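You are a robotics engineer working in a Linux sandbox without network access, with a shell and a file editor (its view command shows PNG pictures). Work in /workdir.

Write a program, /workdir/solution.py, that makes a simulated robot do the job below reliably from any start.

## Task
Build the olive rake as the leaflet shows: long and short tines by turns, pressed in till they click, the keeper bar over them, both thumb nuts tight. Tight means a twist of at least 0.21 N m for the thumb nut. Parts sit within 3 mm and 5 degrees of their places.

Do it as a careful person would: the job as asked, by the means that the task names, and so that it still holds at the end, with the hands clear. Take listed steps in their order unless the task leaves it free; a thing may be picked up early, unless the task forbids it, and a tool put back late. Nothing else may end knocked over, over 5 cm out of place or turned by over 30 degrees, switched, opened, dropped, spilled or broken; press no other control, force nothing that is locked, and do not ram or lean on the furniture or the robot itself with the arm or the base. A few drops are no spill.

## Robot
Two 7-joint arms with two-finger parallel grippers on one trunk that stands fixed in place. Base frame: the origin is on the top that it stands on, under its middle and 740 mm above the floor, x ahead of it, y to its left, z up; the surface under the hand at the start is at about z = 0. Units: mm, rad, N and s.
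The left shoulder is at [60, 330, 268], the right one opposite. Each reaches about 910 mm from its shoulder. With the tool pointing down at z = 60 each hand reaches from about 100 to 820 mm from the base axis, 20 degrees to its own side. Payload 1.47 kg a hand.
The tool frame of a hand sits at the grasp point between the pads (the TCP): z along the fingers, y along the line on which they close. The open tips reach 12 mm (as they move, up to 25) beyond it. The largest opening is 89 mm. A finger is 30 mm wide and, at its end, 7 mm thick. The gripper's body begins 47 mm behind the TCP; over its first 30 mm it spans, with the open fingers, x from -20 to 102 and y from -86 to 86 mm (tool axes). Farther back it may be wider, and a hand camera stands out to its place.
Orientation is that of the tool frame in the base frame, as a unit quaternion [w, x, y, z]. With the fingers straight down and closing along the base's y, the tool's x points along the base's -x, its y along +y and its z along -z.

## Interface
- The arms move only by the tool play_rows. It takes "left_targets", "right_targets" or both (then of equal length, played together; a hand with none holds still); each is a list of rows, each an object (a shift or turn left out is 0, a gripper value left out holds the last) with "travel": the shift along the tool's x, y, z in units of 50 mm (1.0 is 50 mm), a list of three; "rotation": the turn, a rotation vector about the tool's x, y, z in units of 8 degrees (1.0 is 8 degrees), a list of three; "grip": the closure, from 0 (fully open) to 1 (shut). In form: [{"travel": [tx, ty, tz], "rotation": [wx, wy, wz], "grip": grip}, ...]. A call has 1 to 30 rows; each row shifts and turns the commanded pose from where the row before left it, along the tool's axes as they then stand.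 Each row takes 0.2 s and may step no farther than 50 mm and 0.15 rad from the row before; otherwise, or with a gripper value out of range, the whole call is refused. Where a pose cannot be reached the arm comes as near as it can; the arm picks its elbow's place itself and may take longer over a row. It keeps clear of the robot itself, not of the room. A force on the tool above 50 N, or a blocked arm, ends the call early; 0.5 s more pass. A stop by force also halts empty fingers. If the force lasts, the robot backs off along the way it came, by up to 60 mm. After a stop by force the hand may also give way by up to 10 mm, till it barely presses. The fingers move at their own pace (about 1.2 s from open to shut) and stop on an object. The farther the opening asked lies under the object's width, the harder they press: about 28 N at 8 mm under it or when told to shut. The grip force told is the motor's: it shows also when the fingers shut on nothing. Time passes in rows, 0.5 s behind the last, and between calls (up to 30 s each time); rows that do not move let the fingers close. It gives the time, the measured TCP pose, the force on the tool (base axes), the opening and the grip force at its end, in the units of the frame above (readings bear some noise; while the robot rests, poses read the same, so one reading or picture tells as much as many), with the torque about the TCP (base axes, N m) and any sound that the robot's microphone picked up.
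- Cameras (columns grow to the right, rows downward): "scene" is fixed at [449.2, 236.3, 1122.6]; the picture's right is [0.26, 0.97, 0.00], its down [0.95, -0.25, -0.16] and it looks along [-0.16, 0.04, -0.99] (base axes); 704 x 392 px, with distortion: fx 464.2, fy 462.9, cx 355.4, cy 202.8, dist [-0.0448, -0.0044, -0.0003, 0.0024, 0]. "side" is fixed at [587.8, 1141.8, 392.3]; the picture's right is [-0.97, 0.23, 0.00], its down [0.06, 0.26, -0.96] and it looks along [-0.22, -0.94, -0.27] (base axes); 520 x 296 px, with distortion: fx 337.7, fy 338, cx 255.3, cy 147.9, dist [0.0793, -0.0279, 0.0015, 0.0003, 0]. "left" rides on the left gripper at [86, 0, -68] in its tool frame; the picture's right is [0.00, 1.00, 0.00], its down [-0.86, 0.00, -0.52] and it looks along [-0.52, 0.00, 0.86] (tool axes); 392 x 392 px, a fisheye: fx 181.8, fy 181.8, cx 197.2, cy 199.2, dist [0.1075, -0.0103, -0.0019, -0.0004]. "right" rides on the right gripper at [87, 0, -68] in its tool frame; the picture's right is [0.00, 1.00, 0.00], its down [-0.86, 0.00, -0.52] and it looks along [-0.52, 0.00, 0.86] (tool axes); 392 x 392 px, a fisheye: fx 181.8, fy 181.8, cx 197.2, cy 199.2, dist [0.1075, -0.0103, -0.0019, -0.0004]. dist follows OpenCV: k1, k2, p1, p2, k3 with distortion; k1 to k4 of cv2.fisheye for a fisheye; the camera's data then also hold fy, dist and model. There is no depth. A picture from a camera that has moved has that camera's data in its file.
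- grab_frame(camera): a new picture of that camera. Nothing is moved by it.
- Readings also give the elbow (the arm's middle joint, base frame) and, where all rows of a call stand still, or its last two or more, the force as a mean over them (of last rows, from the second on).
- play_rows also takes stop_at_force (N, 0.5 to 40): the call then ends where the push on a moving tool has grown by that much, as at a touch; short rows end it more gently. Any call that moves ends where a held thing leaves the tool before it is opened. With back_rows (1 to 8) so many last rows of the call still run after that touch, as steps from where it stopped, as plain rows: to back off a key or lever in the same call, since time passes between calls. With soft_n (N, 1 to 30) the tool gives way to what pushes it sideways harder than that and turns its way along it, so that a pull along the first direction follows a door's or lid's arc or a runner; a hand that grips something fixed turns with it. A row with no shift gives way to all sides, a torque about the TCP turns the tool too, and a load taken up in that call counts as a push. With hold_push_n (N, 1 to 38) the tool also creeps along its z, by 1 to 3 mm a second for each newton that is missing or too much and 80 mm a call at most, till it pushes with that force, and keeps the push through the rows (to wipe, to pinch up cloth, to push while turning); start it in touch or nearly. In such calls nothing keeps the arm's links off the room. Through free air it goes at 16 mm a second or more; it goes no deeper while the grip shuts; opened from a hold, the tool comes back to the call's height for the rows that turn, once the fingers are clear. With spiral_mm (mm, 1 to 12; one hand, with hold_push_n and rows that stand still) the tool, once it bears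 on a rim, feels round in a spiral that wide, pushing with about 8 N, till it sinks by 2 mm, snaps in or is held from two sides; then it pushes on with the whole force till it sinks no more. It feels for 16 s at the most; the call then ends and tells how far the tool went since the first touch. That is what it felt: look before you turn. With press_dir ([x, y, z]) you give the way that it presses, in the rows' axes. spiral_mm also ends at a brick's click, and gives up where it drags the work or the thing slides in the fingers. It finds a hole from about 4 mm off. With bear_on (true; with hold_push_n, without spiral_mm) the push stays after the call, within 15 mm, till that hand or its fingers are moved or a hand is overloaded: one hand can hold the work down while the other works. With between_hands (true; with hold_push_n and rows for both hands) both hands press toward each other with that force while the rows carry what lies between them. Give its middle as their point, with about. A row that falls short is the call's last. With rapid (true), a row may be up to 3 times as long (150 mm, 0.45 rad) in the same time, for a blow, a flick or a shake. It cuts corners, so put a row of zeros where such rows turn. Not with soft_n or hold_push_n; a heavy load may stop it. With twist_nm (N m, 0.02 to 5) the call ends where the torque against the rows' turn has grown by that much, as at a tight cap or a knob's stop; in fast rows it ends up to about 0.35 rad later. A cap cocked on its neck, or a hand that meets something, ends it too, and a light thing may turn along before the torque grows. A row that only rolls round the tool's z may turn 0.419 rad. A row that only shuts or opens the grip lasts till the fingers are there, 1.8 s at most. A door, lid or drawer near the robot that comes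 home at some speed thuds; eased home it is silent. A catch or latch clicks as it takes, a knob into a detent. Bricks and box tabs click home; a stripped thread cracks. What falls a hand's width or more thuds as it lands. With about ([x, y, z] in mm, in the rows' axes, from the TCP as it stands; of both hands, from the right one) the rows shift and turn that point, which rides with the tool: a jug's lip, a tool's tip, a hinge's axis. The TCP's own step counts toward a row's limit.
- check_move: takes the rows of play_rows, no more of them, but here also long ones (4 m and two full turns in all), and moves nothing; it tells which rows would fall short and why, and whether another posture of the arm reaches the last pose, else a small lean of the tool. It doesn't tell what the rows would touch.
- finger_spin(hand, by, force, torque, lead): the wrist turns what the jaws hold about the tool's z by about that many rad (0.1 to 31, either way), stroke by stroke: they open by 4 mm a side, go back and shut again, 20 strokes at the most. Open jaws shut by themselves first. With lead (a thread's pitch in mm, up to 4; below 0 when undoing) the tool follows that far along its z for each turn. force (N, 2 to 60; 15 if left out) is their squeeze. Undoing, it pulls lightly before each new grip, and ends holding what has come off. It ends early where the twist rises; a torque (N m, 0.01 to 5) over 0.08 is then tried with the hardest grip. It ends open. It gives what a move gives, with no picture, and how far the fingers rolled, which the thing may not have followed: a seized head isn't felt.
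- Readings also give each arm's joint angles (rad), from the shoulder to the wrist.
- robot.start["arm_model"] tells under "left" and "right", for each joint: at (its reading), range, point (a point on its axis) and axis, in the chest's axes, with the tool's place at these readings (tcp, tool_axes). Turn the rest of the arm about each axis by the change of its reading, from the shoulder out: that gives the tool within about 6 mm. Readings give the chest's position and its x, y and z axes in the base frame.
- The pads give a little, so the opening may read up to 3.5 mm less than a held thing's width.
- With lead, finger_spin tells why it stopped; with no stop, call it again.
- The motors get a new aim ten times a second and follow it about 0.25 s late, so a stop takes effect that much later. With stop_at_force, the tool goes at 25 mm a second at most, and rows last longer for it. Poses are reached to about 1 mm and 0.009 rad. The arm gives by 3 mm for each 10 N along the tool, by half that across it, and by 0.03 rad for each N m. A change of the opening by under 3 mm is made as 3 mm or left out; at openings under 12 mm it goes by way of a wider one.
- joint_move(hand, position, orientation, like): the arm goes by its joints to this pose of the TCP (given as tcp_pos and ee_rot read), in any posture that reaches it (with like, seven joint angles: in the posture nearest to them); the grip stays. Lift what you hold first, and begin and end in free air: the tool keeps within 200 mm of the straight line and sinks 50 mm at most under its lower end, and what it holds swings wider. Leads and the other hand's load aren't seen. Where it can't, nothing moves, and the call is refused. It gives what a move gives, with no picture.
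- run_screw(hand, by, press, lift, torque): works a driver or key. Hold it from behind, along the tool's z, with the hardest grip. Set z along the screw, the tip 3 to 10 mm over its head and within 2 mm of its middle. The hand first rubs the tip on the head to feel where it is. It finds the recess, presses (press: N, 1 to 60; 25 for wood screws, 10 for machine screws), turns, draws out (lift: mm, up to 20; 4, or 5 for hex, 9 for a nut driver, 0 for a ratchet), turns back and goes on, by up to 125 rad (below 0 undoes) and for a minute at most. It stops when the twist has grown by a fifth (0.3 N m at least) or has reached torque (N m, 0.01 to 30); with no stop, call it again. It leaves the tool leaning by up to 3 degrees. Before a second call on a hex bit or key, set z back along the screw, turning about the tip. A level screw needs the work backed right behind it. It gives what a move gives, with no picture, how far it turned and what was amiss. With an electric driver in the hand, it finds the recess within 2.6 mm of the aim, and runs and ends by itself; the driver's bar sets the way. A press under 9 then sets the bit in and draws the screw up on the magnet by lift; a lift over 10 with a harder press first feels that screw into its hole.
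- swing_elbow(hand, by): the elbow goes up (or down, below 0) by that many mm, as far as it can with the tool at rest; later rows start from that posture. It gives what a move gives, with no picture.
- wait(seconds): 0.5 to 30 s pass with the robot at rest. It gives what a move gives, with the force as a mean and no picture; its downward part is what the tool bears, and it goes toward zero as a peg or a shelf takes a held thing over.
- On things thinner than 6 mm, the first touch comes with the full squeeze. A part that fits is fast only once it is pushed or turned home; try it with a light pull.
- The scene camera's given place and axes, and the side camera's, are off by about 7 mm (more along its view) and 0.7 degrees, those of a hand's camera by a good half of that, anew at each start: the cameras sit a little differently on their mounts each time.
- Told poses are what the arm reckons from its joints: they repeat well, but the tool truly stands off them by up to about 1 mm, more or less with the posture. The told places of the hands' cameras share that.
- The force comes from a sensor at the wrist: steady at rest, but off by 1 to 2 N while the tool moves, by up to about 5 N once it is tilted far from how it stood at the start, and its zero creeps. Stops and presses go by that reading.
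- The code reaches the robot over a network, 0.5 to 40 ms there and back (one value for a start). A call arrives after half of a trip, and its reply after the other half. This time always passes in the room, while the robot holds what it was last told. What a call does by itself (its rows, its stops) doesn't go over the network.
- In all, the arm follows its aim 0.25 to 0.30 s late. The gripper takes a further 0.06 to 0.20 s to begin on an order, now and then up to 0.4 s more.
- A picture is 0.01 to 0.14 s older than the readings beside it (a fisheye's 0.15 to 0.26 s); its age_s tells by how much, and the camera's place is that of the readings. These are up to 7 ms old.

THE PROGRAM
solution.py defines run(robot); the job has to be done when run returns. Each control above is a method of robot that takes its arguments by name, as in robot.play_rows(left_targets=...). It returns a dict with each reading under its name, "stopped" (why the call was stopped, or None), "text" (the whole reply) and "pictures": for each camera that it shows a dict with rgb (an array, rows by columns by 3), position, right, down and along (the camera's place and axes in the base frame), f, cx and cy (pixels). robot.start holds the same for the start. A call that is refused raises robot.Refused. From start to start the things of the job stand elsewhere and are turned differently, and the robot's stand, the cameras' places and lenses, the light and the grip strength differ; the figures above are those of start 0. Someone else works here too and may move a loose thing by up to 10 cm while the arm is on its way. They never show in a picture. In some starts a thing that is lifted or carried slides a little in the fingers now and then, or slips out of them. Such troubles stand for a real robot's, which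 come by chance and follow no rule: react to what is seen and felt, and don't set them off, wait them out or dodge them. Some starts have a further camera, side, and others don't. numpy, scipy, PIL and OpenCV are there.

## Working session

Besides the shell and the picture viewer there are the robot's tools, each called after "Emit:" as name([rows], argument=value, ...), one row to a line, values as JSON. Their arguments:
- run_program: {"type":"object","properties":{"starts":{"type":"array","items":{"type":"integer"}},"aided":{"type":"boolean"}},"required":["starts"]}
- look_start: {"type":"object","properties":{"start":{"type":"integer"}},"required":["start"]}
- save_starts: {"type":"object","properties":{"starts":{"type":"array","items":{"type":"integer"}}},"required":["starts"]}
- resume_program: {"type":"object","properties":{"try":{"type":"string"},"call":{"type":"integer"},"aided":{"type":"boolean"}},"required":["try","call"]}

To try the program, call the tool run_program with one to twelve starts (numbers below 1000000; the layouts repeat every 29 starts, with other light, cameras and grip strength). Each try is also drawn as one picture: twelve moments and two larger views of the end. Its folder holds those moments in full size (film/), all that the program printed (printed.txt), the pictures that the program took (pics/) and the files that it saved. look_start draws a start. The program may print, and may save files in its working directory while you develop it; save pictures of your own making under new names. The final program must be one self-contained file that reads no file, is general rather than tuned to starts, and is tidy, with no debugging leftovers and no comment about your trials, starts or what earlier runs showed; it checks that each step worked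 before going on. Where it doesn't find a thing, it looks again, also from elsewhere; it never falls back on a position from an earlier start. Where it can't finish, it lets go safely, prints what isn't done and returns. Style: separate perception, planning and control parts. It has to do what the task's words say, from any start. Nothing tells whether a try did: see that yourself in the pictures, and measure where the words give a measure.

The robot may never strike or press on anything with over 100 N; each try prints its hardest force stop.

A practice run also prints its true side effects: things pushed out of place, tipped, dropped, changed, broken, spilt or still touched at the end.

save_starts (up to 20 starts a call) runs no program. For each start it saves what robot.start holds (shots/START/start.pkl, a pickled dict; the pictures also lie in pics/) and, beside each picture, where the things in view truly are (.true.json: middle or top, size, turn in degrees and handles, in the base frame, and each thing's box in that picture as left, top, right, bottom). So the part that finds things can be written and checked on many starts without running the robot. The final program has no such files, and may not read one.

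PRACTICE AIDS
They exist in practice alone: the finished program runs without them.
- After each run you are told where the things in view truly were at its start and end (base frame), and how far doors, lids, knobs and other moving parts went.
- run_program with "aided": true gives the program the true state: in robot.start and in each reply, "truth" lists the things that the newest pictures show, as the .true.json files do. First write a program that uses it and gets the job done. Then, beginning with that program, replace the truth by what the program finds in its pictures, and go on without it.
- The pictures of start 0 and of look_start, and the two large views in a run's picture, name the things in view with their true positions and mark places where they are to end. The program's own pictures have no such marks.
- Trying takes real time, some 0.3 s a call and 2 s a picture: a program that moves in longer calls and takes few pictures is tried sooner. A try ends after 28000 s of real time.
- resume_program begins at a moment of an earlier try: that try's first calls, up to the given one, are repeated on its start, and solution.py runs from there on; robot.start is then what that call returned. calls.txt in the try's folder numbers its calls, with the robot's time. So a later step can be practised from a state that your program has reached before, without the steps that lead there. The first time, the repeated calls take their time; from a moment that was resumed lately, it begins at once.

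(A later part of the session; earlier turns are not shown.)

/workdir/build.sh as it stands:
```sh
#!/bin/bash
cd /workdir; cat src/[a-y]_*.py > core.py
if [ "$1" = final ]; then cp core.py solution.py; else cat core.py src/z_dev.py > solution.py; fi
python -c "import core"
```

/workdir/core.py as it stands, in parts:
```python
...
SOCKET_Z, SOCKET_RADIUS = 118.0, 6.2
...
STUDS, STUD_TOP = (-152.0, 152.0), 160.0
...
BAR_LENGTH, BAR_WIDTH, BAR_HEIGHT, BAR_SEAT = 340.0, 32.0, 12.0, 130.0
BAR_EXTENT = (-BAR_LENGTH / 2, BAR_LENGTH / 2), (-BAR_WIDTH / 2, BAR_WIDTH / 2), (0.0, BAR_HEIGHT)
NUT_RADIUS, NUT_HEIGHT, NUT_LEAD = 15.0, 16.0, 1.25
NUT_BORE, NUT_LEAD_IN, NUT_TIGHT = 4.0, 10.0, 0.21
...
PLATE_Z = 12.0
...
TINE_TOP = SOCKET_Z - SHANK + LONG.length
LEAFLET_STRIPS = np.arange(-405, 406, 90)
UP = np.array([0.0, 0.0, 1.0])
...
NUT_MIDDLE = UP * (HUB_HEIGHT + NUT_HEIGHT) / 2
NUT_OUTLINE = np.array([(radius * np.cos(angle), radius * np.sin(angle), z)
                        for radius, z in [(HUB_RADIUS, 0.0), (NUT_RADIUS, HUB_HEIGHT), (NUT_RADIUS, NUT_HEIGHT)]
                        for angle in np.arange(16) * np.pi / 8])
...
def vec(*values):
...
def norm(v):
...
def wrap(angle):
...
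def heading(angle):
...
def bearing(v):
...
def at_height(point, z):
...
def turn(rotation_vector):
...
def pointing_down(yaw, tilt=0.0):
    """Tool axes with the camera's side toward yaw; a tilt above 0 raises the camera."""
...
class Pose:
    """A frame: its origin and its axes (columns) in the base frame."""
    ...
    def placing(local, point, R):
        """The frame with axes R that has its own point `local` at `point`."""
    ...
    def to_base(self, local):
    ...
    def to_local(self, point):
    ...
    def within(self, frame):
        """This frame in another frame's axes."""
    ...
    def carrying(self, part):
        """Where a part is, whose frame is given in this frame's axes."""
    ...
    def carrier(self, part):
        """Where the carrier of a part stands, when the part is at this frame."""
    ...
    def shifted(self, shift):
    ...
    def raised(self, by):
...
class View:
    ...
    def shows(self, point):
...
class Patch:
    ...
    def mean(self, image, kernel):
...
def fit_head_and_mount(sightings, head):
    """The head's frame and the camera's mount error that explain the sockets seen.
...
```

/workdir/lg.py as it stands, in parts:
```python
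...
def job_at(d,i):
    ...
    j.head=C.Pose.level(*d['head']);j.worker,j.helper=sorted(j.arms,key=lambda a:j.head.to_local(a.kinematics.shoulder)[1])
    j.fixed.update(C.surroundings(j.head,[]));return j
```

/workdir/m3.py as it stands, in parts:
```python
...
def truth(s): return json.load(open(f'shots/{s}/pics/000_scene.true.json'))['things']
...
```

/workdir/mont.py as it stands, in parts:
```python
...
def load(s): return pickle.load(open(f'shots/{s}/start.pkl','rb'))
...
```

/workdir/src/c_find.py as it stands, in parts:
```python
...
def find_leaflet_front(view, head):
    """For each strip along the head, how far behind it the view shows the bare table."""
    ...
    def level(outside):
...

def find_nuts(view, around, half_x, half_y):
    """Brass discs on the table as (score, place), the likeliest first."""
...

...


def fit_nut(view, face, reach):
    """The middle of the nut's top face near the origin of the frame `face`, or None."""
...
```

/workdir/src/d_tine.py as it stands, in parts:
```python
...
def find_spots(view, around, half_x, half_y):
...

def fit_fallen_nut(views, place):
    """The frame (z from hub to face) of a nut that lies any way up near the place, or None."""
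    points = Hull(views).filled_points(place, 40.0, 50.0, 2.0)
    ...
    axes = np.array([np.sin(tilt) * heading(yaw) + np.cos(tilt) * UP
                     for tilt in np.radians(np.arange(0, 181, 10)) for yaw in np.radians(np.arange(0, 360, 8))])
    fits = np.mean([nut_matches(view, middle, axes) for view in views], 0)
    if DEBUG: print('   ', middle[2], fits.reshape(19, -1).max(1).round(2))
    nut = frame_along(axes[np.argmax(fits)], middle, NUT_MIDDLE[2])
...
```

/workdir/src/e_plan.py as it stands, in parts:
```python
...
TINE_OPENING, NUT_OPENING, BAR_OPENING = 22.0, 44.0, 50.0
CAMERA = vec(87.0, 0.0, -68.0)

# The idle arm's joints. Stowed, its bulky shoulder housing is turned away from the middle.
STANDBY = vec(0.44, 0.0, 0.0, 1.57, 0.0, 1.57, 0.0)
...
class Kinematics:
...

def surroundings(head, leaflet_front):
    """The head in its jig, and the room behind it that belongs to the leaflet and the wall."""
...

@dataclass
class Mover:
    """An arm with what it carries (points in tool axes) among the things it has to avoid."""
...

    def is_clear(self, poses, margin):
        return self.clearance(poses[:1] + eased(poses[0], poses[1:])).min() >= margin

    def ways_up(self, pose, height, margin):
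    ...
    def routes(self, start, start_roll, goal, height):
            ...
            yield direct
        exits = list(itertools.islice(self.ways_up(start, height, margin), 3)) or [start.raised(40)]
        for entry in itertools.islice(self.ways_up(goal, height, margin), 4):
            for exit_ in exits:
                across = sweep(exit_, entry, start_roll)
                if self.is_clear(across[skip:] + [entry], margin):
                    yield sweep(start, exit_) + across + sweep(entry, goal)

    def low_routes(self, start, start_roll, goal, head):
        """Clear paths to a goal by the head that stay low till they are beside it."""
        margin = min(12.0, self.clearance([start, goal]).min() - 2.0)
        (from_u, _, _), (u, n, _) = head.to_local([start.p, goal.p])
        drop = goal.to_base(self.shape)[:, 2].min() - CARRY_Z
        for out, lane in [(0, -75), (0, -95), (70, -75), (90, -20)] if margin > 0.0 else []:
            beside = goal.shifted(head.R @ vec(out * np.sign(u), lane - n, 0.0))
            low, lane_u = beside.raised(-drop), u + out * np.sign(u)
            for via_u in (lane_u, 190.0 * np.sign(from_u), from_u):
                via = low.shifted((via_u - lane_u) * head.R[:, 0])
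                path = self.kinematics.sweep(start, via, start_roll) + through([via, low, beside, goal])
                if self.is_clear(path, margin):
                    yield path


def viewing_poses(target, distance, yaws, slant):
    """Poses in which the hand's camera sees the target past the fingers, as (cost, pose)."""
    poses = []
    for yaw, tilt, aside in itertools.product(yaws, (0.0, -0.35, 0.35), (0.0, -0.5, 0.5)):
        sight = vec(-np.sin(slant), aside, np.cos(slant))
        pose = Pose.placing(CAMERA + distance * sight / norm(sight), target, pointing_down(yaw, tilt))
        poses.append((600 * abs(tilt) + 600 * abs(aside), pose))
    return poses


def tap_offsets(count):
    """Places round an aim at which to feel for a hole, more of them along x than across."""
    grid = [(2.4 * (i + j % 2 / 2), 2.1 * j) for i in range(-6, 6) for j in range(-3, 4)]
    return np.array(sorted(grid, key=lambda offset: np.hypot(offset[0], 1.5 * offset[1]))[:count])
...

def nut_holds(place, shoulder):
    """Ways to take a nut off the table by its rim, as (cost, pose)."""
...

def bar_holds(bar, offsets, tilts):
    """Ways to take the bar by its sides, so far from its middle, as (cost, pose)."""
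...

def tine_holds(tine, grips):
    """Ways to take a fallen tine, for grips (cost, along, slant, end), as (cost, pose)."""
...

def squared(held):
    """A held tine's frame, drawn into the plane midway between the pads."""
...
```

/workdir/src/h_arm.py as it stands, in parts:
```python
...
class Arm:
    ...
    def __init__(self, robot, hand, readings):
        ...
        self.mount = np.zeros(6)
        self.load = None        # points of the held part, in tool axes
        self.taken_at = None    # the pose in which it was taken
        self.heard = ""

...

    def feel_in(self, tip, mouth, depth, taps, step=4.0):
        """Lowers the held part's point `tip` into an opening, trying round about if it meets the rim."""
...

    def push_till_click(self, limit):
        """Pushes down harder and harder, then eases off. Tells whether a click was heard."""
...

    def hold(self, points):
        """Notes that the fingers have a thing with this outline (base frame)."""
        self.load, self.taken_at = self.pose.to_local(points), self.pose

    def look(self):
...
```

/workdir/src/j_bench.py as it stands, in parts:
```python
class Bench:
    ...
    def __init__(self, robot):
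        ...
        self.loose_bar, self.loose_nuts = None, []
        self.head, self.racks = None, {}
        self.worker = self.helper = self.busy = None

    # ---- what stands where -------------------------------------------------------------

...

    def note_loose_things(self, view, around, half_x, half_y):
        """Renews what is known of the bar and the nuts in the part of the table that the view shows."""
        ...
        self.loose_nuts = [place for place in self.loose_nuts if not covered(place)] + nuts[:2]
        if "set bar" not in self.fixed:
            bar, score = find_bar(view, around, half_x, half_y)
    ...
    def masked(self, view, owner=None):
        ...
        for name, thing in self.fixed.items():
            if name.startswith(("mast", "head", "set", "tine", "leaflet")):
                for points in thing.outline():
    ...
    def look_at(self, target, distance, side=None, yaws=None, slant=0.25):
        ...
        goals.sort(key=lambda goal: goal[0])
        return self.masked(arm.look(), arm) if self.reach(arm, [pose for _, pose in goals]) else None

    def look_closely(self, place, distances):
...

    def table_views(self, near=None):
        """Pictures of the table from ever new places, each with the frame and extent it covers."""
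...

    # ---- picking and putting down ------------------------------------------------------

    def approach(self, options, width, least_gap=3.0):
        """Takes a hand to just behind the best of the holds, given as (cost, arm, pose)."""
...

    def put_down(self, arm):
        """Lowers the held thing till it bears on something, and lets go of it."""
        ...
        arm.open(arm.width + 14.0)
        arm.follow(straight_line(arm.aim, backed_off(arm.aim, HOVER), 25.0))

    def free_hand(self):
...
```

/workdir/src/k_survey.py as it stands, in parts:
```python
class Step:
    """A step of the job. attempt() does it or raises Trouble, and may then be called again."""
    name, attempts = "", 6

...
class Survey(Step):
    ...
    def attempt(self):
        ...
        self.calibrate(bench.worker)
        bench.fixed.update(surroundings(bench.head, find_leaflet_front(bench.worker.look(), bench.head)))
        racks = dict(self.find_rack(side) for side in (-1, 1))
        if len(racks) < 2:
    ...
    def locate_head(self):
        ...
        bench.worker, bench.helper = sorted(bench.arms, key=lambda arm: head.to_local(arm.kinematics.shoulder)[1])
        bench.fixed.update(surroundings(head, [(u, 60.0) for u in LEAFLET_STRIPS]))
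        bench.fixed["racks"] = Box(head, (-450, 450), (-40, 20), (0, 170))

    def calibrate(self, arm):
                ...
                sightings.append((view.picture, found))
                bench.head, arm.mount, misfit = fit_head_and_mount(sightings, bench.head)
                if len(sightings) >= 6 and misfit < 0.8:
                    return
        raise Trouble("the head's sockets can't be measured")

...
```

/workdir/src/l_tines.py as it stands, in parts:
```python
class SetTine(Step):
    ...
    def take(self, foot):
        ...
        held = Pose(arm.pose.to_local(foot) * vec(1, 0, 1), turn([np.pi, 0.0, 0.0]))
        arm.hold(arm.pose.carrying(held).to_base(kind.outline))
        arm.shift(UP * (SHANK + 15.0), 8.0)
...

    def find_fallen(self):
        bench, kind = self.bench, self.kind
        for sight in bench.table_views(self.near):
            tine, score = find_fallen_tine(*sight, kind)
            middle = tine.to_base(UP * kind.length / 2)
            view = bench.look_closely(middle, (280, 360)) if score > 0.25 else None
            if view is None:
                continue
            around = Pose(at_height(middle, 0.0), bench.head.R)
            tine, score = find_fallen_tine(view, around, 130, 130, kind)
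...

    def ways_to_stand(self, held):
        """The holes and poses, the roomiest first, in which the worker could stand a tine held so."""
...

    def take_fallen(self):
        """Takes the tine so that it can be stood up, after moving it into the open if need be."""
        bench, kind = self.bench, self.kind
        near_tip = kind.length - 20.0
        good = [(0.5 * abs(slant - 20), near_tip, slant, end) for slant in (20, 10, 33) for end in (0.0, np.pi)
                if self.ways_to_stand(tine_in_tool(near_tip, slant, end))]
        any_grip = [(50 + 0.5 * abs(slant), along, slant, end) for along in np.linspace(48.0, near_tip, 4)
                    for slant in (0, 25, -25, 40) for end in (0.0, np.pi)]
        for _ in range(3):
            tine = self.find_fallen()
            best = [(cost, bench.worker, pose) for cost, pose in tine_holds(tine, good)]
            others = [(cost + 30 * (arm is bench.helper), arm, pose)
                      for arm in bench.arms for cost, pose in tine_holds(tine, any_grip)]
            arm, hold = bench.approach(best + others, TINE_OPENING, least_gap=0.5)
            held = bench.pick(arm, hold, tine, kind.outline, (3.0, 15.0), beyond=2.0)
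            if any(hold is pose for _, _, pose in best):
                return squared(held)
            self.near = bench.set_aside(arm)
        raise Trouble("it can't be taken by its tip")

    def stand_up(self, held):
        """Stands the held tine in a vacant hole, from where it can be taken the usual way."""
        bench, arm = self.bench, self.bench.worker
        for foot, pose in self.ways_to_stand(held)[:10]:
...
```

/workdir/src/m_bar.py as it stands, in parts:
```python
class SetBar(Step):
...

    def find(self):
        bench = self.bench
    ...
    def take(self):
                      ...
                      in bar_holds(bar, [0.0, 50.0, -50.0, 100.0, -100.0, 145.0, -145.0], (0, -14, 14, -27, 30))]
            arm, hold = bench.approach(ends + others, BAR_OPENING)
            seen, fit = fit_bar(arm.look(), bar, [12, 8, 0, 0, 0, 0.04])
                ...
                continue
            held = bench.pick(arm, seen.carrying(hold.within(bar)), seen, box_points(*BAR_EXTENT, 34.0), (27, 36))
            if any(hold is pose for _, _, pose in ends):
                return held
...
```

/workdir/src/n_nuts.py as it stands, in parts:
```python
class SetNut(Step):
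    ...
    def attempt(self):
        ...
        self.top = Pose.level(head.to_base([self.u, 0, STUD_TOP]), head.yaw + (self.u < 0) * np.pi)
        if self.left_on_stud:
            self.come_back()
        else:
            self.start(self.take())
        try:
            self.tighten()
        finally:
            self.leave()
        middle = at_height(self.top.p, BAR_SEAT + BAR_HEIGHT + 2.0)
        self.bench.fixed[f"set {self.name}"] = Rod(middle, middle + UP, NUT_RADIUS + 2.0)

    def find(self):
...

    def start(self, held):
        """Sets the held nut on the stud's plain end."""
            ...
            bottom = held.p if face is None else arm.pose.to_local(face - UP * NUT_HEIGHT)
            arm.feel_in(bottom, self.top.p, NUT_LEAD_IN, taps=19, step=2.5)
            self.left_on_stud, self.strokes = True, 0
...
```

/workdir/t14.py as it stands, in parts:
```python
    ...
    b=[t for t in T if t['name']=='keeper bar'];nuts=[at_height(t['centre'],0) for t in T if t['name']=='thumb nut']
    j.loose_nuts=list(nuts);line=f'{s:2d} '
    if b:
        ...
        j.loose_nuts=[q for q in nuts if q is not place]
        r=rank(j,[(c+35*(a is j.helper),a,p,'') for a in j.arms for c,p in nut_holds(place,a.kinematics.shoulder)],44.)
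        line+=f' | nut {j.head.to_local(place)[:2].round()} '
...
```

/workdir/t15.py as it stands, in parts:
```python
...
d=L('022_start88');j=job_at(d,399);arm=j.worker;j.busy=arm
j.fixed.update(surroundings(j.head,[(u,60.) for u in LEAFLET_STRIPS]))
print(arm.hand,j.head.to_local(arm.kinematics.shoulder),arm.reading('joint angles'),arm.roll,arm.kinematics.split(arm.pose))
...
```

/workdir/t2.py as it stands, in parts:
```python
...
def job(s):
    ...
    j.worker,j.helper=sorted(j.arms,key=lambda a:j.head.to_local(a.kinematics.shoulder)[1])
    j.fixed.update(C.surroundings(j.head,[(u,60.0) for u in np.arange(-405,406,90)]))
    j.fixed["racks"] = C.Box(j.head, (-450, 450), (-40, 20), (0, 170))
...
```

```bash
cd /workdir && python - <<'E'
def sub(f,a,b,n=1):
    s=open(f).read();assert s.count(a)>=1,(f,a);open(f,'w').write(s.replace(a,b) if n==0 else s.replace(a,b,n))
def cut(f,a,b,new):
    s=open(f).read();i=s.index(a);k=s.index(b,i) if b else len(s);open(f,'w').write(s[:i]+new+s[k:])
# ---------- perception
cut('src/c_find.py','def find_nuts(','def fit_nut(','')
sub('src/d_tine.py','def fit_fallen_nut(views, place):\n    """The frame (z from hub to face) of a nut that lies any way up near the place, or None."""',
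 'def fit_fallen_nut(views, place, tilts):\n    """The frame (z from hub to face) of a nut that lies near the place at one of the tilts, or None."""')
sub('src/d_tine.py','for tilt in np.radians(np.arange(0, 181, 10)) for yaw','for tilt in np.radians(tilts) for yaw')
sub('src/d_tine.py','fits.reshape(19, -1)','fits.reshape(len(tilts), -1)')
# ---------- planning
f='src/e_plan.py'
sub(f,'''CAMERA = vec(87.0, 0.0, -68.0)
''','''CAMERA = vec(87.0, 0.0, -68.0)
TABLE_TILTS = np.radians([-28.0, 60.0])     # how far the hand can tilt at the table
''')
cut(f,'def surroundings(','@dataclass\nclass Mover','''def surroundings(head):
    """The head in its jig, and the wall behind it."""
    things = {"head": Box(head, (-170, 170), (-16, 16), (80, BAR_SEAT)),
              "head's neck": Box(head, (-116, 116), (-16, 16), (0, 80)),
              "jig plate": Box(head, (-150, 150), (-45, 45), (0, PLATE_Z)),
              "jig ring": Box(head, (-26, 26), (-28, 28), (0, 30)),
              "wall": Box(head, (-1500, 1500), (450, 900), (0, 1500))}
    for u in STUDS:
        things[f"jig post {u}"] = Box(head, np.sign(u) * vec(115, 141), (-28, 28), (0, 110))
        things[f"stud {u}"] = Rod(head.to_base([u, 0, BAR_SEAT]), head.to_base([u, 0, STUD_TOP - 4]), 4.0)
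    return things


def leaflet_room(head, fronts):
    """The room behind the bare table that the leaning leaflet may take up, strip by strip."""
    leaning = head.R @ turn([-0.35, 0.0, 0.0])
    return {f"leaflet {u}": Box(Pose(head.to_base([u, front, 0]), leaning), (-45, 45), (0, 400), (0, 290))
            for u, front in zip(LEAFLET_STRIPS, fronts)}


''')
cut(f,'        exits = list(itertools.islice(self.ways_up(start','def viewing_poses','''        exits = list(itertools.islice(self.ways_up(start, height, margin), 3)) or [start.raised(40)]
        entries = list(itertools.islice(self.ways_up(goal, height, margin), 4))
        ways = [[exit_, entry] for entry in entries for exit_ in exits]
        ways += [[exit_, hub, entry] for exit_, entry in ways[:2] for hub in self.hubs(exit_, entry)]
        for way in ways:
            across = sweep(way[0], way[1], start_roll) + (sweep(*way[1:]) if way[2:] else [])
            if self.is_clear(across[skip:] + way[-1:], margin):
                yield sweep(start, way[0]) + across + sweep(way[-1], goal)

    def hubs(self, start, goal):
        """Poses by way of which the hand may get round something tall."""
        shoulder = self.kinematics.shoulder
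        first, last = bearing(np.array([start.p, goal.p]) - shoulder)
        return [self.kinematics.join(at_height(shoulder + radius * heading(first + t * (last - first)),
                                               max(start.p[2], goal.p[2])), np.zeros(3), roll)
                for radius, roll, t in itertools.product((250, 420), (0.0, 1.5, -1.5), (0.5, 0.15, 0.85))]

    def low_routes(self, start, start_roll, goal, head):
        """Clear paths to a goal by the head that stay low till they are beside it."""
        margin = min(12.0, self.clearance([start, goal]).min() - 2.0)
        (from_u, _, _), (u, n, _) = head.to_local([start.p, goal.p])
        drop = goal.to_base(self.shape)[:, 2].min() - CARRY_Z
        for out, lane in [(0, -75), (0, -95), (70, -75), (90, -20), (0, -125)] if margin > 0.0 else []:
            beside = goal.shifted(head.R @ vec(out * np.sign(u), lane - n, 0.0))
            low, lane_u = beside.raised(-drop), u + out * np.sign(u)
            if self.clearance([low, beside]).min() < margin:
                continue
            for wide, via_u in itertools.product((0, -70), (lane_u, 190.0 * np.sign(from_u), from_u, 0.0)):
                via = low.shifted(head.R @ vec(via_u - lane_u, wide, 0.0))
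                path = self.kinematics.sweep(start, via, start_roll) + through([via, low, beside, goal])
                if self.is_clear(path, margin):
                    yield path


''')
cut(f,'def nut_holds(','def bar_holds','''def righting_tilt(up):
    """The tilt, as near as the table allows, at which this way in tool axes points up; and the rest."""
    wanted = np.arctan2(up[0], -up[2])
    tilt = TABLE_TILTS.mean() + np.clip(wrap(wanted - TABLE_TILTS.mean()), *TABLE_TILTS - TABLE_TILTS.mean())
    return tilt, abs(wrap(wanted - tilt))


def nut_holds(nut, shoulder):
    """Ways to take a nut by its rim, as (cost, pose). A nut that lies wrong is taken to be turned."""
    middle, axis = nut.to_base(NUT_MIDDLE), nut.R[:, 2]
    outward, floor = bearing(middle - shoulder), nut.to_base(NUT_OUTLINE)[:, 2].min()
    if abs(axis[2]) > 0.9:
        yaws = outward + np.radians(np.arange(-150, 151, 15))
    else:
        yaws = bearing(axis) + np.radians([0, 180, -8, 8, 172, 188])
    holds = []
    for tilt, yaw in itertools.product((0, -14, 14, -27, 30, 45, 60), yaws):
        R = pointing_down(yaw, np.radians(tilt))
        pad = vec(-np.clip(0.4 * tilt, -8, 8), 0.0, 20.0)
        height = floor + (1.5 if axis[2] < 0.9 else 3.0 if tilt else 5.5)
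        cost = (20 + 0.3 * abs(tilt) if tilt else 0) + abs(wrap(yaw - outward)) + 120 * righting_tilt(axis @ R)[1]
        holds.append((cost, resting(middle, R, pad, 2 * NUT_RADIUS, height)))
    return holds


''')
cut(f,'def tine_holds(','def squared','''def tine_holds(tine, along, slant, end):
    """Ways to take a fallen tine with this grip, as (cost, pose)."""
    holds = []
    for depth in (8.0, 4.0, 1.0) if slant < 45 else (8.0,):
        held = tine_in_tool(along, slant, end, depth)
        for spin in np.radians(np.arange(0, 360, 12)):
            pose = Pose(tine.p, tine.R @ turn(UP * spin)).carrier(held)
            if pose.R[2, 2] > -0.6:
                continue
            pose = pose.raised(max(0.0, 0.3 - fingertip_height(pose, TINE_OPENING)))
            x, _, z = pose.to_local(tine.to_base(np.outer(along + np.arange(-20, 16), UP))).T
            if np.sum((abs(x) < 15.0) & (z < tip_reach(TINE_OPENING))) >= 5:
                holds.append((abs(pose.R[2, :2]) @ (12.0, 60.0) + 2 * (8.0 - depth), pose))
    return holds


''')
# ---------- arm
f='src/h_arm.py'
sub(f,'''        self.taken_at = None    # the pose in which it was taken
''','''        self.load_up = None     # the way, in tool axes, that is to point up when it is put down
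''')
sub(f,'''            self.load = None
            raise Lost''','''            self.open(self.width + 14.0)
            raise Lost''')
sub(f,'''    def hold(self, points):
        """Notes that the fingers have a thing with this outline (base frame)."""
        self.load, self.taken_at = self.pose.to_local(points), self.pose
''','''    def hold(self, points, up):
        """Notes that the fingers have a thing with this outline and this upper side (base frame)."""
        self.load, self.load_up = self.pose.to_local(points), up @ self.pose.R
''')
sub(f,'''    def push_till_click(''','''    def spiral_in(self, tip, mouth, depth):
        """Like feel_in, for a part that is held so firmly that it can be rubbed over the rim."""
        def sunk():
            return mouth[2] - self.pose.to_base(tip)[2]

        for offset in [np.zeros(3)] + [3.0 * heading(angle) for angle in np.arange(3) * 2 * np.pi / 3]:
            self.centre(tip, mouth + offset + UP * 10.0)
            self.feel_down(10.0 + depth + 5.0, 4.0, 2.5)
            if sunk() < 5.5:
                self.play([{"travel": [0.0, 0.0, 0.0]}] * 5, hold_push_n=8.0, spiral_mm=5.0)
                self.aim = self.pose
            if sunk() > 5.5:
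                return
            self.shift(UP * (10.0 + sunk()), 8.0)
        raise Trouble("it does not go into its place")

    def push_till_click(''')
# ---------- bench
f='src/j_bench.py'
sub(f,'''        self.head, self.racks = None, {}
''','''        self.head, self.racks = None, {}
        self.leaflet_fronts = np.full(len(LEAFLET_STRIPS), 60.0)
        self.nuts_lie_upright = True
''')
cut(f,'    def note_loose_things(','        if "set bar" not in self.fixed','''    def note_leaflet(self, view):
        self.leaflet_fronts = np.maximum(self.leaflet_fronts, find_leaflet_front(view, self.head))
        self.fixed.update(leaflet_room(self.head, self.leaflet_fronts))

    def note_loose_things(self, view, around, half_x, half_y):
        """Renews what is known of the bar and the nuts in the part of the table that the view shows."""
        def covered(place):
            return view.shows(place) and np.all(abs(around.to_local(place)[:2]) < (half_x, half_y))

        nuts = [place for place, length, breadth in find_spots(view, around, half_x, half_y)
                if 24.0 < length < 56.0 and breadth > 17.0 and self.on_free_table(place, 5.0)]
        self.loose_nuts = [place for place in self.loose_nuts if not covered(place)] + nuts
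''')
sub(f,'("mast", "head", "set", "tine", "leaflet")','("mast", "set", "tine", "leaflet")')
sub(f,'''        return self.masked(arm.look(), arm) if self.reach(arm, [pose for _, pose in goals]) else None
''','''        if not self.reach(arm, [pose for _, pose in goals]):
            return None
        view = arm.look()
        self.note_leaflet(view)
        return self.masked(view, arm)
''')
sub(f,'''    def table_views(self''','''    def look_around(self, place, distance, spread):
        """Pictures of the place from three sides, or from as many as can be had, and from above."""
        views = []
        for angle in self.head.yaw + np.radians([-90, 30, 150, -30, -150, 90]):
            if len(views) < 3:
                views += filter(None, [self.look_at(place, distance, UP + spread * heading(angle))])
        return views + list(filter(None, [self.look_at(place, distance)]))

    def table_views(self''')
sub(f,'''    # ---- picking and putting down''','''    def search(self, near, lengths, distance, spread, fit):
        """The first frame that fit(views, place) gives for a spot of such length, or None."""
        tried = []
        for sight in self.table_views(near):
            spots = [place for place, length, breadth in find_spots(*sight)
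                     if lengths[0] < length < lengths[1] and breadth > 5.0]
            for place in sorted(spots, key=lambda place: norm(place - sight[1].p))[:3]:
                if any(norm(place - other) < 30.0 for other in tried):
                    continue
                tried.append(place)
                views = self.look_around(place + UP * 10.0, distance, spread)
                frame = fit(views, place) if len(views) > 1 else None
                if frame is not None:
                    self.note_loose_things(views[-1], Pose(place, self.head.R), 200, 200)
                    return frame
        return None

    # ---- picking and putting down''')
cut(f,'    def approach(','    def put_down','''    def approach(self, options, width, part, least_gap=3.0):
        """Takes a hand round the part to just behind the best hold, of those given as (cost, arm, pose)."""
        ranked = []
        for arm in self.arms:
            own = [(cost, pose) for cost, owner, pose in options if owner is arm]
            if own:
                mover = self.mover(arm, width)
                gaps = np.minimum(*(mover.clearance([backed_off(pose, by) for _, pose in own])
                                    for by in (0.0, HOVER)))
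                ranked += [(cost - 1.5 * min(gap, 22.0), arm, pose)
                           for (cost, pose), gap in zip(own, gaps) if gap > least_gap]
        ranked.sort(key=lambda option: option[0])
        self.fixed["part"] = part
        try:
            for arm in dict.fromkeys(arm for _, arm, _ in ranked):
                self.use(arm)
                arm.open(width)
                for hold in [pose for _, owner, pose in ranked if owner is arm][:25]:
                    if self.travel(arm, backed_off(hold, HOVER), hold):
                        return arm, hold
        finally:
            del self.fixed["part"]
        raise Trouble("no hand can get at it")

    def pick(self, arm, hold, part, outline, up, widths, beyond=0.0):
        """Takes the thing whose frame is `part`, lifts it, and gives that frame in tool axes."""
        opening, near = arm.width, backed_off(hold, 18.0)
        arm.move(near, 25.0)
        arm.centre(np.zeros(3), near.p)
        arm.shift(backed_off(hold, -beyond).p - near.p, 3.0, stop_at_force=5.0)
        if arm.pose.gap(hold)[0] > 3.5 + beyond or not widths[0] < arm.shut() < widths[1]:
            arm.open(opening)
            arm.move(backed_off(hold, HOVER), 25.0)
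            raise Trouble("it did not come between the fingers")
        held = part.within(arm.pose)
        held.p[1] -= held.to_base(outline.mean(0))[1]
        arm.hold(arm.pose.carrying(held).to_base(outline), up)
        arm.shift(UP * 8.0, 4.0)
        arm.shift(backed_off(hold, HOVER).p - hold.p, 12.0)
        return held

    def set_aside(self, arm):
        """Puts the held thing down on the open table, as upright as can be, and gives the place."""
        things, middle = self.things().values(), arm.load.mean(0)
        shoulder = at_height(self.worker.kinematics.shoulder, 0.0)
        places = [self.head.to_base([u, n, 0]) for u in range(-300, 301, 40) for n in (-115, -150, -190, -240)]
        places = [place for place in places if 290 < norm(place - shoulder) < 520
                  and min(thing.distance(place + UP * 10) for thing in things) > 60]
        places.sort(key=lambda place: norm(place - arm.pose.to_base(middle)))
        tilt = righting_tilt(arm.load_up)[0]
        for share, yaws in itertools.product((1.0, 0.75, 0.0), [(0, 180), (-90, 90, -45, 45, -135, 135)]):
            rests = [Pose.placing(middle, place, pointing_down(self.head.yaw + yaw, share * tilt))
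                     for place in places for yaw in np.radians(yaws)]
            rests = [rest.raised(-rest.to_base(arm.load)[:, 2].min()) for rest in rests]
            gaps = self.mover(arm).clearance([rest.raised(15.0) for rest in rests])
            for rest in itertools.islice(itertools.compress(rests, gaps > 25.0), 8):
                if self.travel(arm, rest.raised(HOVER), rest.raised(2.0)):
                    self.put_down(arm)
                    return at_height(rest.to_base(middle), 0.0)
        raise Trouble("there is no room to put it down")

''')
sub(f,'''        arm.follow(straight_line(arm.aim, backed_off(arm.aim, HOVER), 25.0))
''','''        arm.follow(straight_line(arm.aim, backed_off(arm.aim, HOVER).raised(15.0), 25.0))
''')
# ---------- survey
f='src/k_survey.py'
sub(f,'name, attempts = "", 6','name, attempts = "", 8')
sub(f,'''        bench.fixed.update(surroundings(bench.head, find_leaflet_front(bench.worker.look(), bench.head)))
''','''        bench.fixed.update(surroundings(bench.head))
''')
sub(f,'''        bench.fixed.update(surroundings(head, [(u, 60.0) for u in LEAFLET_STRIPS]))
''','''        bench.fixed.update({**surroundings(head), **leaflet_room(head, bench.leaflet_fronts)})
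''')
sub(f,'''                bench.head, arm.mount, misfit = fit_head_and_mount(sightings, bench.head)
''','''                bench.head, arm.mount, misfit = fit_head_and_mount(sightings, bench.head)
                if len(sightings) > 2:
                    bench.note_leaflet(arm.view(view.picture))
''')
# ---------- tines
f='src/l_tines.py'
sub(f,'arm.hold(arm.pose.carrying(held).to_base(kind.outline))','arm.hold(arm.pose.carrying(held).to_base(kind.outline), hold.R[:, 0])')
cut(f,'    def find_fallen(','    def ways_to_stand','''    def find_fallen(self):
        tine = self.bench.search(self.near, (48.0, np.inf), 300.0, 0.55,
                                 lambda views, place: fit_fallen_tine(views, place, self.kind))
        if tine is None:
            self.stands = [self.slot, self.seat]
            raise Trouble("it is not to be seen")
        return tine

''')
cut(f,'    def take_fallen(','    def stand_up','''    def take_fallen(self):
        """Takes the tine so that it can be stood up, after moving it into the open if need be."""
        bench, kind = self.bench, self.kind
        near_tip = kind.length - 20.0
        for _ in range(3):
            tine, best, others = self.find_fallen(), [], []
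            for slant, end in itertools.product((10, 20, 33, 50, 70, 90), (0.0, np.pi)):
                holds = tine_holds(tine, near_tip, slant, end)
                if holds and self.ways_to_stand(tine_in_tool(near_tip, slant, end)):
                    best += [(cost + 5 * (slant < 20), bench.worker, pose) for cost, pose in holds]
            for grip in itertools.product(np.linspace(48.0, near_tip, 4), (-25, 0, 25, 50), (0.0, np.pi)):
                others += [(50 + cost + 30 * (arm is bench.helper), arm, pose)
                           for cost, pose in tine_holds(tine, *grip) for arm in bench.arms]
            rod = Rod(tine.p, tine.to_base(UP * kind.length), 4.5)
            arm, hold = bench.approach(best + others, TINE_OPENING, rod, least_gap=0.5)
            across = np.cross(np.cross(tine.R[:, 2], -hold.R[:, 2] + 0.01 * hold.R[:, 0]), tine.R[:, 2])
            held = bench.pick(arm, hold, tine, kind.outline, across, (3.0, 15.0), beyond=2.0)
            if any(hold is pose for _, _, pose in best):
                return squared(held)
            self.near = bench.set_aside(arm)
        raise Trouble("it can't be taken by its tip")

''')
# ---------- bar
f='src/m_bar.py'
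sub(f,'bench.approach(ends + others, BAR_OPENING)','bench.approach(ends + others, BAR_OPENING, Box(bar, *BAR_EXTENT))')
sub(f,'''            held = bench.pick(arm, seen.carrying(hold.within(bar)), seen, box_points(*BAR_EXTENT, 34.0), (27, 36))
''','''            outline = box_points(*BAR_EXTENT, 34.0)
            held = bench.pick(arm, seen.carrying(hold.within(bar)), seen, outline, UP, (27.0, 36.0))
''')
# ---------- nuts
f='src/n_nuts.py'
sub(f,'''        if self.left_on_stud:
            self.come_back()
        else:
            self.start(self.take())
        try:
            self.tighten()
''','''        try:
            if self.left_on_stud:
                self.come_back()
            else:
                self.start(self.take())
        except Trouble:
            self.bench.nuts_lie_upright = False
            raise
        try:
            self.tighten()
''')
cut(f,'    def find(self)','    def start(','''    def find_upright(self):
        bench = self.bench
        for _ in bench.table_views(self.near):
            for place in sorted(bench.loose_nuts, key=lambda place: norm(place - self.top.p))[:3]:
                view = bench.look_closely(place, (220, 290, 380))
                face = view and fit_nut(view, Pose.level(at_height(place, NUT_HEIGHT), 0.0), 30.0)
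                if face is not None:
                    bench.note_loose_things(view, Pose.level(place, 0.0), 150, 150)
                    return Pose.level(at_height(face, 0.0), 0.0)
                bench.loose_nuts = [other for other in bench.loose_nuts if other is not place]
        return None

    def find_fallen(self):
        def fit(views, place):
            leaning = not self.bench.on_free_table(place, NUT_RADIUS + 5.0)
            return fit_fallen_nut(views, place, np.arange(0, 181, 30 if leaning else 90))
        return self.bench.search(self.near, (20.0, 60.0), 200.0, 0.8, fit)

    def take(self):
        """Takes a nut from straight above, after moving it into the open or turning it if need be."""
        bench = self.bench
        for _ in range(6):
            nut = self.find_upright() if bench.nuts_lie_upright else self.find_fallen()
            if nut is None:
                raise Trouble("it is not to be seen")
            self.near, axis = nut.p, nut.R[:, 2]
            bench.loose_nuts = [other for other in bench.loose_nuts if norm(other - nut.p) > 25.0]
            options = [(cost + 35 * (arm is bench.helper), arm, pose) for arm in bench.arms
                       for cost, pose in nut_holds(nut, arm.kinematics.shoulder)]
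            arm, hold = bench.approach(options, NUT_OPENING, Rod(nut.p, nut.p + axis * 6.0, NUT_RADIUS))
            shift = np.zeros(3)
            if abs(axis[2]) > 0.99:
                face = Pose.level(at_height(nut.p, nut.to_base(NUT_OUTLINE)[:, 2].max()), 0.0)
                seen = fit_nut(arm.look(), face, 12.0)
                if seen is None:
                    continue
                shift = seen - face.p
            held = bench.pick(arm, hold.shifted(shift), nut.shifted(shift), NUT_OUTLINE, axis, (25.0, 34.0))
            if arm is bench.worker and min(axis[2], -hold.R[2, 2]) > 0.999:
                return held
            self.near = bench.set_aside(arm)
        raise Trouble("it can't be taken from above")

''')
sub(f,'arm.feel_in(bottom, self.top.p, NUT_LEAD_IN, taps=19, step=2.5)','arm.spiral_in(bottom, self.top.p, NUT_LEAD_IN)')
sub('src/h_arm.py','def feel_in(self, tip, mouth, depth, taps, step=4.0)','def feel_in(self, tip, mouth, depth, taps, step=4.0)')
sub('lg.py','C.surroundings(j.head,[])','C.surroundings(j.head)')
sub('t2.py',"j.fixed.update(C.surroundings(j.head,[(u,60.0) for u in np.arange(-405,406,90)]))","j.fixed.update(C.surroundings(j.head));j.fixed.update(C.leaflet_room(j.head,[60.0]*10))")
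sub('t15.py',"j.fixed.update(surroundings(j.head,[(u,60.) for u in LEAFLET_STRIPS]))","j.fixed.update(leaflet_room(j.head,[60.]*10))")
sub('t14.py',"nut_holds(place,a.kinematics.shoulder)","nut_holds(Pose.level(place,0),a.kinematics.shoulder)")
sub('t14.py',"    j.loose_nuts=list(nuts);","    j.fixed.update(leaflet_room(j.head,[60]*8+[300]*2) if s in (10,21) else {});j.loose_nuts=list(nuts);")
E
./build.sh; python t15.py | tail -1; time python t14.py | sed 's/gap /g/g; s/tilt /t/g; s/\. */ /g'; python t13.py
```

```text
False
 0 bar [-279 -166 ] end g143 n=69 low | nut [  23 -264 ] t-27 g34 | nut [ 240 -137 ] t0 g34 low low
 1 bar [-154 -228 ] end g125 n=45 low | nut [ 205 -160 ] t45 g18 | nut [ 311 -246 ] t-27 g21
 2 bar [-137 -182 ] end g70 n=77 low | nut [ 206 -195 ] t0 g55 low low | nut [ 286 -165 ] t0 g56 low low
 3 bar [-223 -214 ] end g144 n=69 low | nut [ 192 -100 ] t0 g23 high low | nut [332 -82 ] t-14 g5
 4 bar [ -56 -152 ] end g40 n=80 low | nut [205 -57 ] t0 g6 high low | nut [ 186 -250 ] t0 g118 high low
 5 bar [ -28 -131 ] end g34 n=85 low | nut [ 194 -131 ] t0 g49 high low | nut [ 239 -240 ] t0 g70 high low
 6 bar [-172 -200 ] end g65 n=64 low | nut [ 170 -113 ] t0 g24 high low | nut [ 191 -180 ] t0 g24 low low
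 7 bar [-220 -197 ] end g75 n=50 low | nut [ 213 -179 ] t-14 g33 | nut [284 -88 ] t0 g7 low low
 8 bar [-106 -229 ] end g21 n=28 low | nut [ 211 -188 ] t0 g96 high low | nut [ 354 -248 ] t0 g110 high low
 9 bar [-178 -116 ] end g9 n=79 low | nut [  48 -190 ] t-14 g44 | nut [ 233 -100 ] t0 g32 high low
10 bar [-280 -168 ] end g68 n=62 low | nut [299 53 ] t0 g7 low low | nut [ 304 -194 ] t0 g17 high low
11 bar [-247 -167 ] end g42 n=61 low | nut [  19 -103 ] t0 g22 high high | nut [ 180 -201 ] t-14 g23
12 bar [-143 -146 ] end g52 n=85 low | nut [ 216 -166 ] t0 g27 low low | nut [ 221 -106 ] t0 g24 low low
13 bar [-158 -139 ] end g85 n=73 low | nut [ 280 -148 ] t0 g58 low low | nut [375 -95 ] t0 g25 low low
14 bar [-266 -222 ] end g128 n=75 high | nut [ 257 -151 ] t0 g30 low low | nut [ 316 -153 ] t45 g15
15 bar [-253 -235 ] end g144 n=79 low | nut [  96 -156 ] t-14 g43 | nut [ 216 -148 ] t-14 g22
16 bar [-127 -237 ] end g144 n=88 low | nut [316 -80 ] t-14 g12 | nut [ 269 -182 ] t-14 g26
17 bar [-234 -218 ] end g71 n=33 low | nut [168 -91 ] t0 g13 high low | nut [329 -93 ] t-14 g4
18 bar [-188 -160 ] end g46 n=89 low | nut [ 176 -248 ] t-27 g12 | nut [ 271 -172 ] t0 g24 low low
19 bar [-213 -209 ] end g18 n=55 low | nut [ 60 -95 ] t0 g22 low high | nut [ 309 -134 ] t-27 g18
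20 bar [-271 -163 ] end g20 n=34 low | nut [ 121 -117 ] t0 g25 high low | nut [ 300 -116 ] t-27 g27
21 bar [-233 -138 ] end g21 n=60 low | nut [127 -78 ] t0 g5 high low | nut [306 46 ] t0 g7 high low
22 bar [-286 -223 ] stage g27 n=27 | nut [ 277 -202 ] t0 g70 low low | nut [293 -81 ] t0 g26 low low
23 bar [-141 -178 ] end g38 n=78 low | nut [ 155 -129 ] t0 g38 low low | nut [ 269 -242 ] t0 g106 low low
24 bar [-194 -218 ] end g144 n=80 low | nut [  86 -122 ] t0 g28 low high | nut [ 317 -109 ] t-27 g15
25 bar [-180 -152 ] end g106 n=80 low | nut [ 201 -115 ] t0 g40 high low | nut [ 276 -287 ] t-14 g40
26 bar [-129 -182 ] end g41 n=67 low | nut [  86 -285 ] t0 g108 low low | nut [ 255 -104 ] t0 g34 low low
27 bar [-117 -175 ] end g72 n=77 low | nut [189 -74 ] t0 g8 high low | nut [290 -69 ] t-14 g17
28 bar [-203 -182 ] end g80 n=70 low | nut [ 127 -156 ] t-14 g43 | nut [ 268 -114 ] t0 g19 low low
0 [(13, 0.1), (13, 0.1), (12, 0.0), (12, 0.0), (11, 0.0), (11, 0.0), (13, 0.1), (13, 0.1), (13, 0.1), (12, 0.1), (12, 0.1)]
1 [(13, 0.1), (13, 0.1), (12, 0.0), (12, 0.0), (11, 0.0), (11, 0.0), (13, 0.1), (13, 0.1), (13, 0.1), (12, 0.1), (12, 0.1)]
2 [(13, 0.1), (13, 0.1), (12, 0.0), (12, 0.1), (11, 0.0), (11, 0.0), (13, 0.1), (13, 0.1), (13, 0.1), (12, 0.1), (12, 0.1)]
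4 [(13, 0.1), (13, 0.1), (12, 0.0), (12, 0.0), (11, 0.0), (11, 0.0), (13, 0.1), (13, 0.1), (13, 0.1), (12, 0.1), (12, 0.1)]
real	2m16.337s
user	2m10.453s
sys	0m0.666s
```

```bash
cd /workdir && python - <<'E'
def sub(f,a,b,n=1):
    s=open(f).read();assert s.count(a)>=1,(f,a);open(f,'w').write(s.replace(a,b) if n==0 else s.replace(a,b,n))
f='src/e_plan.py'
sub(f,'def nut_holds(nut, shoulder):','def nut_holds(nut, shoulder, best_yaw):')
sub(f,"        cost = (20 + 0.3 * abs(tilt) if tilt else 0) + abs(wrap(yaw - outward)) + 120 * righting_tilt(axis @ R)[1]\n","        cost = (35 + 0.3 * abs(tilt) if tilt else 0) + 7 * abs(wrap(yaw - best_yaw))\n        cost += 120 * righting_tilt(axis @ R)[1]\n")
sub('src/n_nuts.py','nut_holds(nut, arm.kinematics.shoulder)','nut_holds(nut, arm.kinematics.shoulder, self.top.yaw)')
sub('src/n_nuts.py','cost + 35 * (arm is bench.helper)','cost + 50 * (arm is bench.helper)')
E
./build.sh
cat > t14b.py <<'E'
from t14 import *
for s in (3,4,5,6,8,9,10,11,17,20,21,25,27):
    j=bench(s);arm=j.worker;T=truth(s)
    for k in list(j.fixed):
        if k.startswith('tine'): del j.fixed[k]
    j.fixed["tines"]=Box(j.head,(-114,114),(-4.5,4.5),(SOCKET_Z,TINE_TOP));j.fixed["set bar"]=Box(j.head.raised(BAR_SEAT),*BAR_EXTENT)
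    j.fixed.update(leaflet_room(j.head,[60]*8+[300]*2) if s in (10,21) else {})
    nuts=sorted([at_height(t['centre'],0) for t in T if t['name']=='thumb nut'],key=lambda p:j.head.to_local(p)[0]);line=f'{s} '
    for k,(place,u) in enumerate(zip(nuts,STUDS)):
        j.loose_nuts=nuts[k+1:];yaw=j.head.yaw+(u<0)*np.pi
        _,a,p,tag,g=rank(j,[(c+50*(a is j.helper),a,p,'') for a in j.arms for c,p in nut_holds(Pose.level(place,0),a.kinematics.shoulder,yaw)],44.)[0]
        tl=np.degrees(np.arcsin(p.R[2,0]));line+=f"| t{tl:.0f} g{g:.0f} dyaw {np.degrees(wrap(p.yaw-yaw)):.0f}"
        if abs(tl)<1:
            held=Pose.level(place,p.yaw).within(p);setpose(arm,p.raised(53));arm.load=held.to_base(NUT_OUTLINE);arm.readings[arm.hand+'_width']=29.
            m=j.mover(arm);g=Pose.placing(held.p,j.head.to_base([u,0,185]),pointing_down(yaw))
            line+=' low ' if next(m.low_routes(arm.aim,arm.roll,g,j.head),None) else ' high ';arm.load=None
    print(line)
E
python t14b.py; cat >> t15.py <<'E'
for h in m.hubs(ex[0],en[0]):
    c=m.clearance(arm.kinematics.sweep(ex[0],h,arm.roll)+arm.kinematics.sweep(h,en[0]));print(j.head.to_local(h.p).round(),c.min().round(),c.argmin(),end='; ')
E
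python t15.py | tail -1
```

```text
3 | t0 g24 dyaw -16 low | t45 g6 dyaw -25
4 | t0 g78 dyaw -9 high | t0 g6 dyaw -85 low 
5 | t0 g51 dyaw -2 high | t0 g150 dyaw 4 low 
6 | t0 g23 dyaw 7 low | t0 g93 dyaw -4 low 
8 | t0 g103 dyaw 1 high | t0 g150 dyaw -3 low 
9 | t-14 g69 dyaw -32| t0 g30 dyaw 35 low 
10 | t0 g7 dyaw 126 low | t0 g17 dyaw -113 low 
11 | t0 g22 dyaw 1 low | t-14 g23 dyaw -20
17 | t0 g10 dyaw -25 low | t45 g6 dyaw -26
20 | t0 g24 dyaw 1 low | t45 g19 dyaw 6
21 | t0 g4 dyaw 60 low | t0 g6 dyaw -71 low 
25 | t0 g37 dyaw -4 low | t-14 g51 dyaw 1
27 | t0 g6 dyaw 106 high | t-14 g17 dyaw 103
[104. -94. 320.] -15.0 3; [ 251. -228.  320.] -20.0 5; [ -95. -111.  320.] -15.0 1; [104. -94. 320.] -18.0 2; [ 251. -228.  320.] -19.0 6; [ -95. -111.  320.] -19.0 1; [104. -94. 320.] -19.0 2; [ 251. -228.  320.] 14.0 2; [ -95. -111.  320.] -19.0 2; [158.  67. 320.] -19.0 2; [ 406. -157.  320.] -35.0 3; [-175.   39.  320.] -21.0 3; [158.  67. 320.] -13.0 2; [ 406. -157.  320.] -37.0 9; [-175.   39.  320.] -23.0 3; [158.  67. 320.] -20.0 2; [ 406. -157.  320.] -38.0 4; [-175.   39.  320.] -20.0 2; 
```

```bash
cd /workdir && python - <<'E'
def sub(f,a,b,n=1):
    s=open(f).read();assert s.count(a)>=1,(f,a);open(f,'w').write(s.replace(a,b) if n==0 else s.replace(a,b,n))
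f='src/e_plan.py'
sub(f,'def nut_holds(nut, shoulder, best_yaw):','def nut_holds(nut, shoulder, stud):')
sub(f,"7 * abs(wrap(yaw - best_yaw))","7 * abs(wrap(yaw - outward) - roll_at_stud)")
sub(f,"    if abs(axis[2]) > 0.9:\n        yaws = outward","    roll_at_stud = wrap(stud.yaw - bearing(stud.p - shoulder))\n    if abs(axis[2]) > 0.9:\n        yaws = outward")
sub('src/n_nuts.py','shoulder, self.top.yaw)','shoulder, self.top)')
sub(f,'''        for way in ways:
            across = sweep(way[0], way[1], start_roll) + (sweep(*way[1:]) if way[2:] else [])
            if self.is_clear(across[skip:] + way[-1:], margin):
                yield sweep(start, way[0]) + across + sweep(way[-1], goal)
''','''        narrow = []
        for way in ways:
            across = sweep(way[0], way[1], start_roll) + (sweep(*way[1:]) if way[2:] else [])
            gap = self.least_gap(across[skip:] + way[-1:])
            route = sweep(start, way[0]) + across + sweep(way[-1], goal)
            if gap >= margin:
                yield route
            elif gap > 6.0:
                narrow.append((gap, route))
        yield from (route for _, route in sorted(narrow, key=lambda item: -item[0]))
''')
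sub(f,'''    def is_clear(self, poses, margin):
        return self.clearance(poses[:1] + eased(poses[0], poses[1:])).min() >= margin
''','''    def least_gap(self, poses):
        return self.clearance(poses[:1] + eased(poses[0], poses[1:])).min()

    def is_clear(self, poses, margin):
        return self.least_gap(poses) >= margin
''')
sub(f,'(0.5, 0.15, 0.85))]','(0.5, 0.1, 0.9))]')
sub('t14b.py','a.kinematics.shoulder,yaw)','a.kinematics.shoulder,Pose.level(j.head.to_base([u,0,160]),yaw))')
E
./build.sh; python t14b.py; python t15.py | tail -2 | head -1
```

```text
3 | t0 g24 dyaw -16 low | t45 g6 dyaw -25
4 | t0 g99 dyaw -84 high | t0 g6 dyaw -85 low 
5 | t0 g28 dyaw -32 high | t0 g150 dyaw -41 low 
6 | t0 g22 dyaw -23 low | t0 g95 dyaw -19 low 
8 | t0 g69 dyaw -74 high | t0 g150 dyaw -48 low 
9 | t-14 g69 dyaw -32| t0 g29 dyaw -40 low 
10 | t0 g7 dyaw 126 low | t0 g17 dyaw -113 low 
11 | t0 g22 dyaw 1 low | t-14 g24 dyaw -35
17 | t0 g10 dyaw -25 low | t45 g6 dyaw -26
20 | t0 g23 dyaw -29 low | t45 g19 dyaw 6
21 | t0 g4 dyaw 60 low | t0 g6 dyaw -71 low 
25 | t0 g32 dyaw -19 low | t-27 g50 dyaw -59
27 | t0 g6 dyaw -104 high | t30 g14 dyaw -92
True
```

```bash
cd /workdir && cat > t14c.py <<'E'
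from t14 import *
for s in (5,4):
    j=bench(s);arm=j.worker
    for k in list(j.fixed):
        if k.startswith('tine'): del j.fixed[k]
    j.fixed["tines"]=Box(j.head,(-114,114),(-4.5,4.5),(SOCKET_Z,TINE_TOP));j.fixed["set bar"]=Box(j.head.raised(BAR_SEAT),*BAR_EXTENT)
    print(j.head.to_local(arm.kinematics.shoulder));arm.readings[arm.hand+'_width']=29.;m=j.mover(arm)
    for z in (62,110,150):
      for n in (-75,-87,-95,-125):
        print(z,n,m.clearance([Pose(j.head.to_base([u,n,z]),pointing_down(j.head.yaw+np.pi)) for u in range(200,-161,-40)]).round())
E
python t14c.py
```

```text
[ -23.94 -330.98  268.1 ]
62 -75 [ 7. -1. -1.  3.  3.  2.  2.  2. -1. -3.]
62 -87 [18.  3.  3. 15. 15. 14. 14. 14.  2. -3.]
62 -95 [25. 11. 11. 18. 22. 22. 22. 18.  8. -3.]
62 -125 [ 53.  41.  41.  43.  52.  52. -inf  43.   8.  -3.]
110 -75 [18. 15. 14. 14. 14. 14. 14. 14. 14. 15.]
110 -87 [23. 21. 21. 21. 21. 21. 21. 21. 21. 21.]
110 -95 [29. 27. 27. 27. 27. 27. 27. 27. 27. 27.]
110 -125 [56. 55. 55. 55. 55. 55. 55. 55. 46. 22.]
150 -75 [35. 21. 14. 14. 14. 14. 14. 14. 14. 21.]
150 -87 [46. 32. 26. 26. 26. 26. 26. 26. 26. 32.]
150 -95 [54. 40. 34. 34. 34. 34. 34. 34. 34. 40.]
150 -125 [77. 69. 64. 64. 64. 64. 64. 64. 64. 31.]
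[ -24.08 -330.98  267.9 ]
62 -75 [ 7. -1. -1.  3.  3.  2.  2.  2. -1. -3.]
62 -87 [18.  3.  3. 15. 15. 14. 14. 14.  2. -3.]
62 -95 [25. 11. 11. 18. 22. 22. 22. 18.  8. -3.]
62 -125 [ 53.  41.  41.  43.  52.  52. -inf  43.   8.  -3.]
110 -75 [18. 15. 14. 14. 14. 14. 14. 14. 14. 15.]
110 -87 [23. 21. 21. 21. 21. 21. 21. 21. 21. 21.]
110 -95 [29. 27. 27. 27. 27. 27. 27. 27. 27. 27.]
110 -125 [56. 55. 55. 55. 55. 55. 55. 55. 46. 22.]
150 -75 [35. 21. 14. 14. 14. 14. 14. 14. 14. 21.]
150 -87 [46. 32. 26. 26. 26. 26. 26. 26. 26. 32.]
150 -95 [54. 40. 34. 34. 34. 34. 34. 34. 34. 40.]
150 -125 [77. 69. 64. 64. 64. 64. 64. 64. 64. 31.]
```

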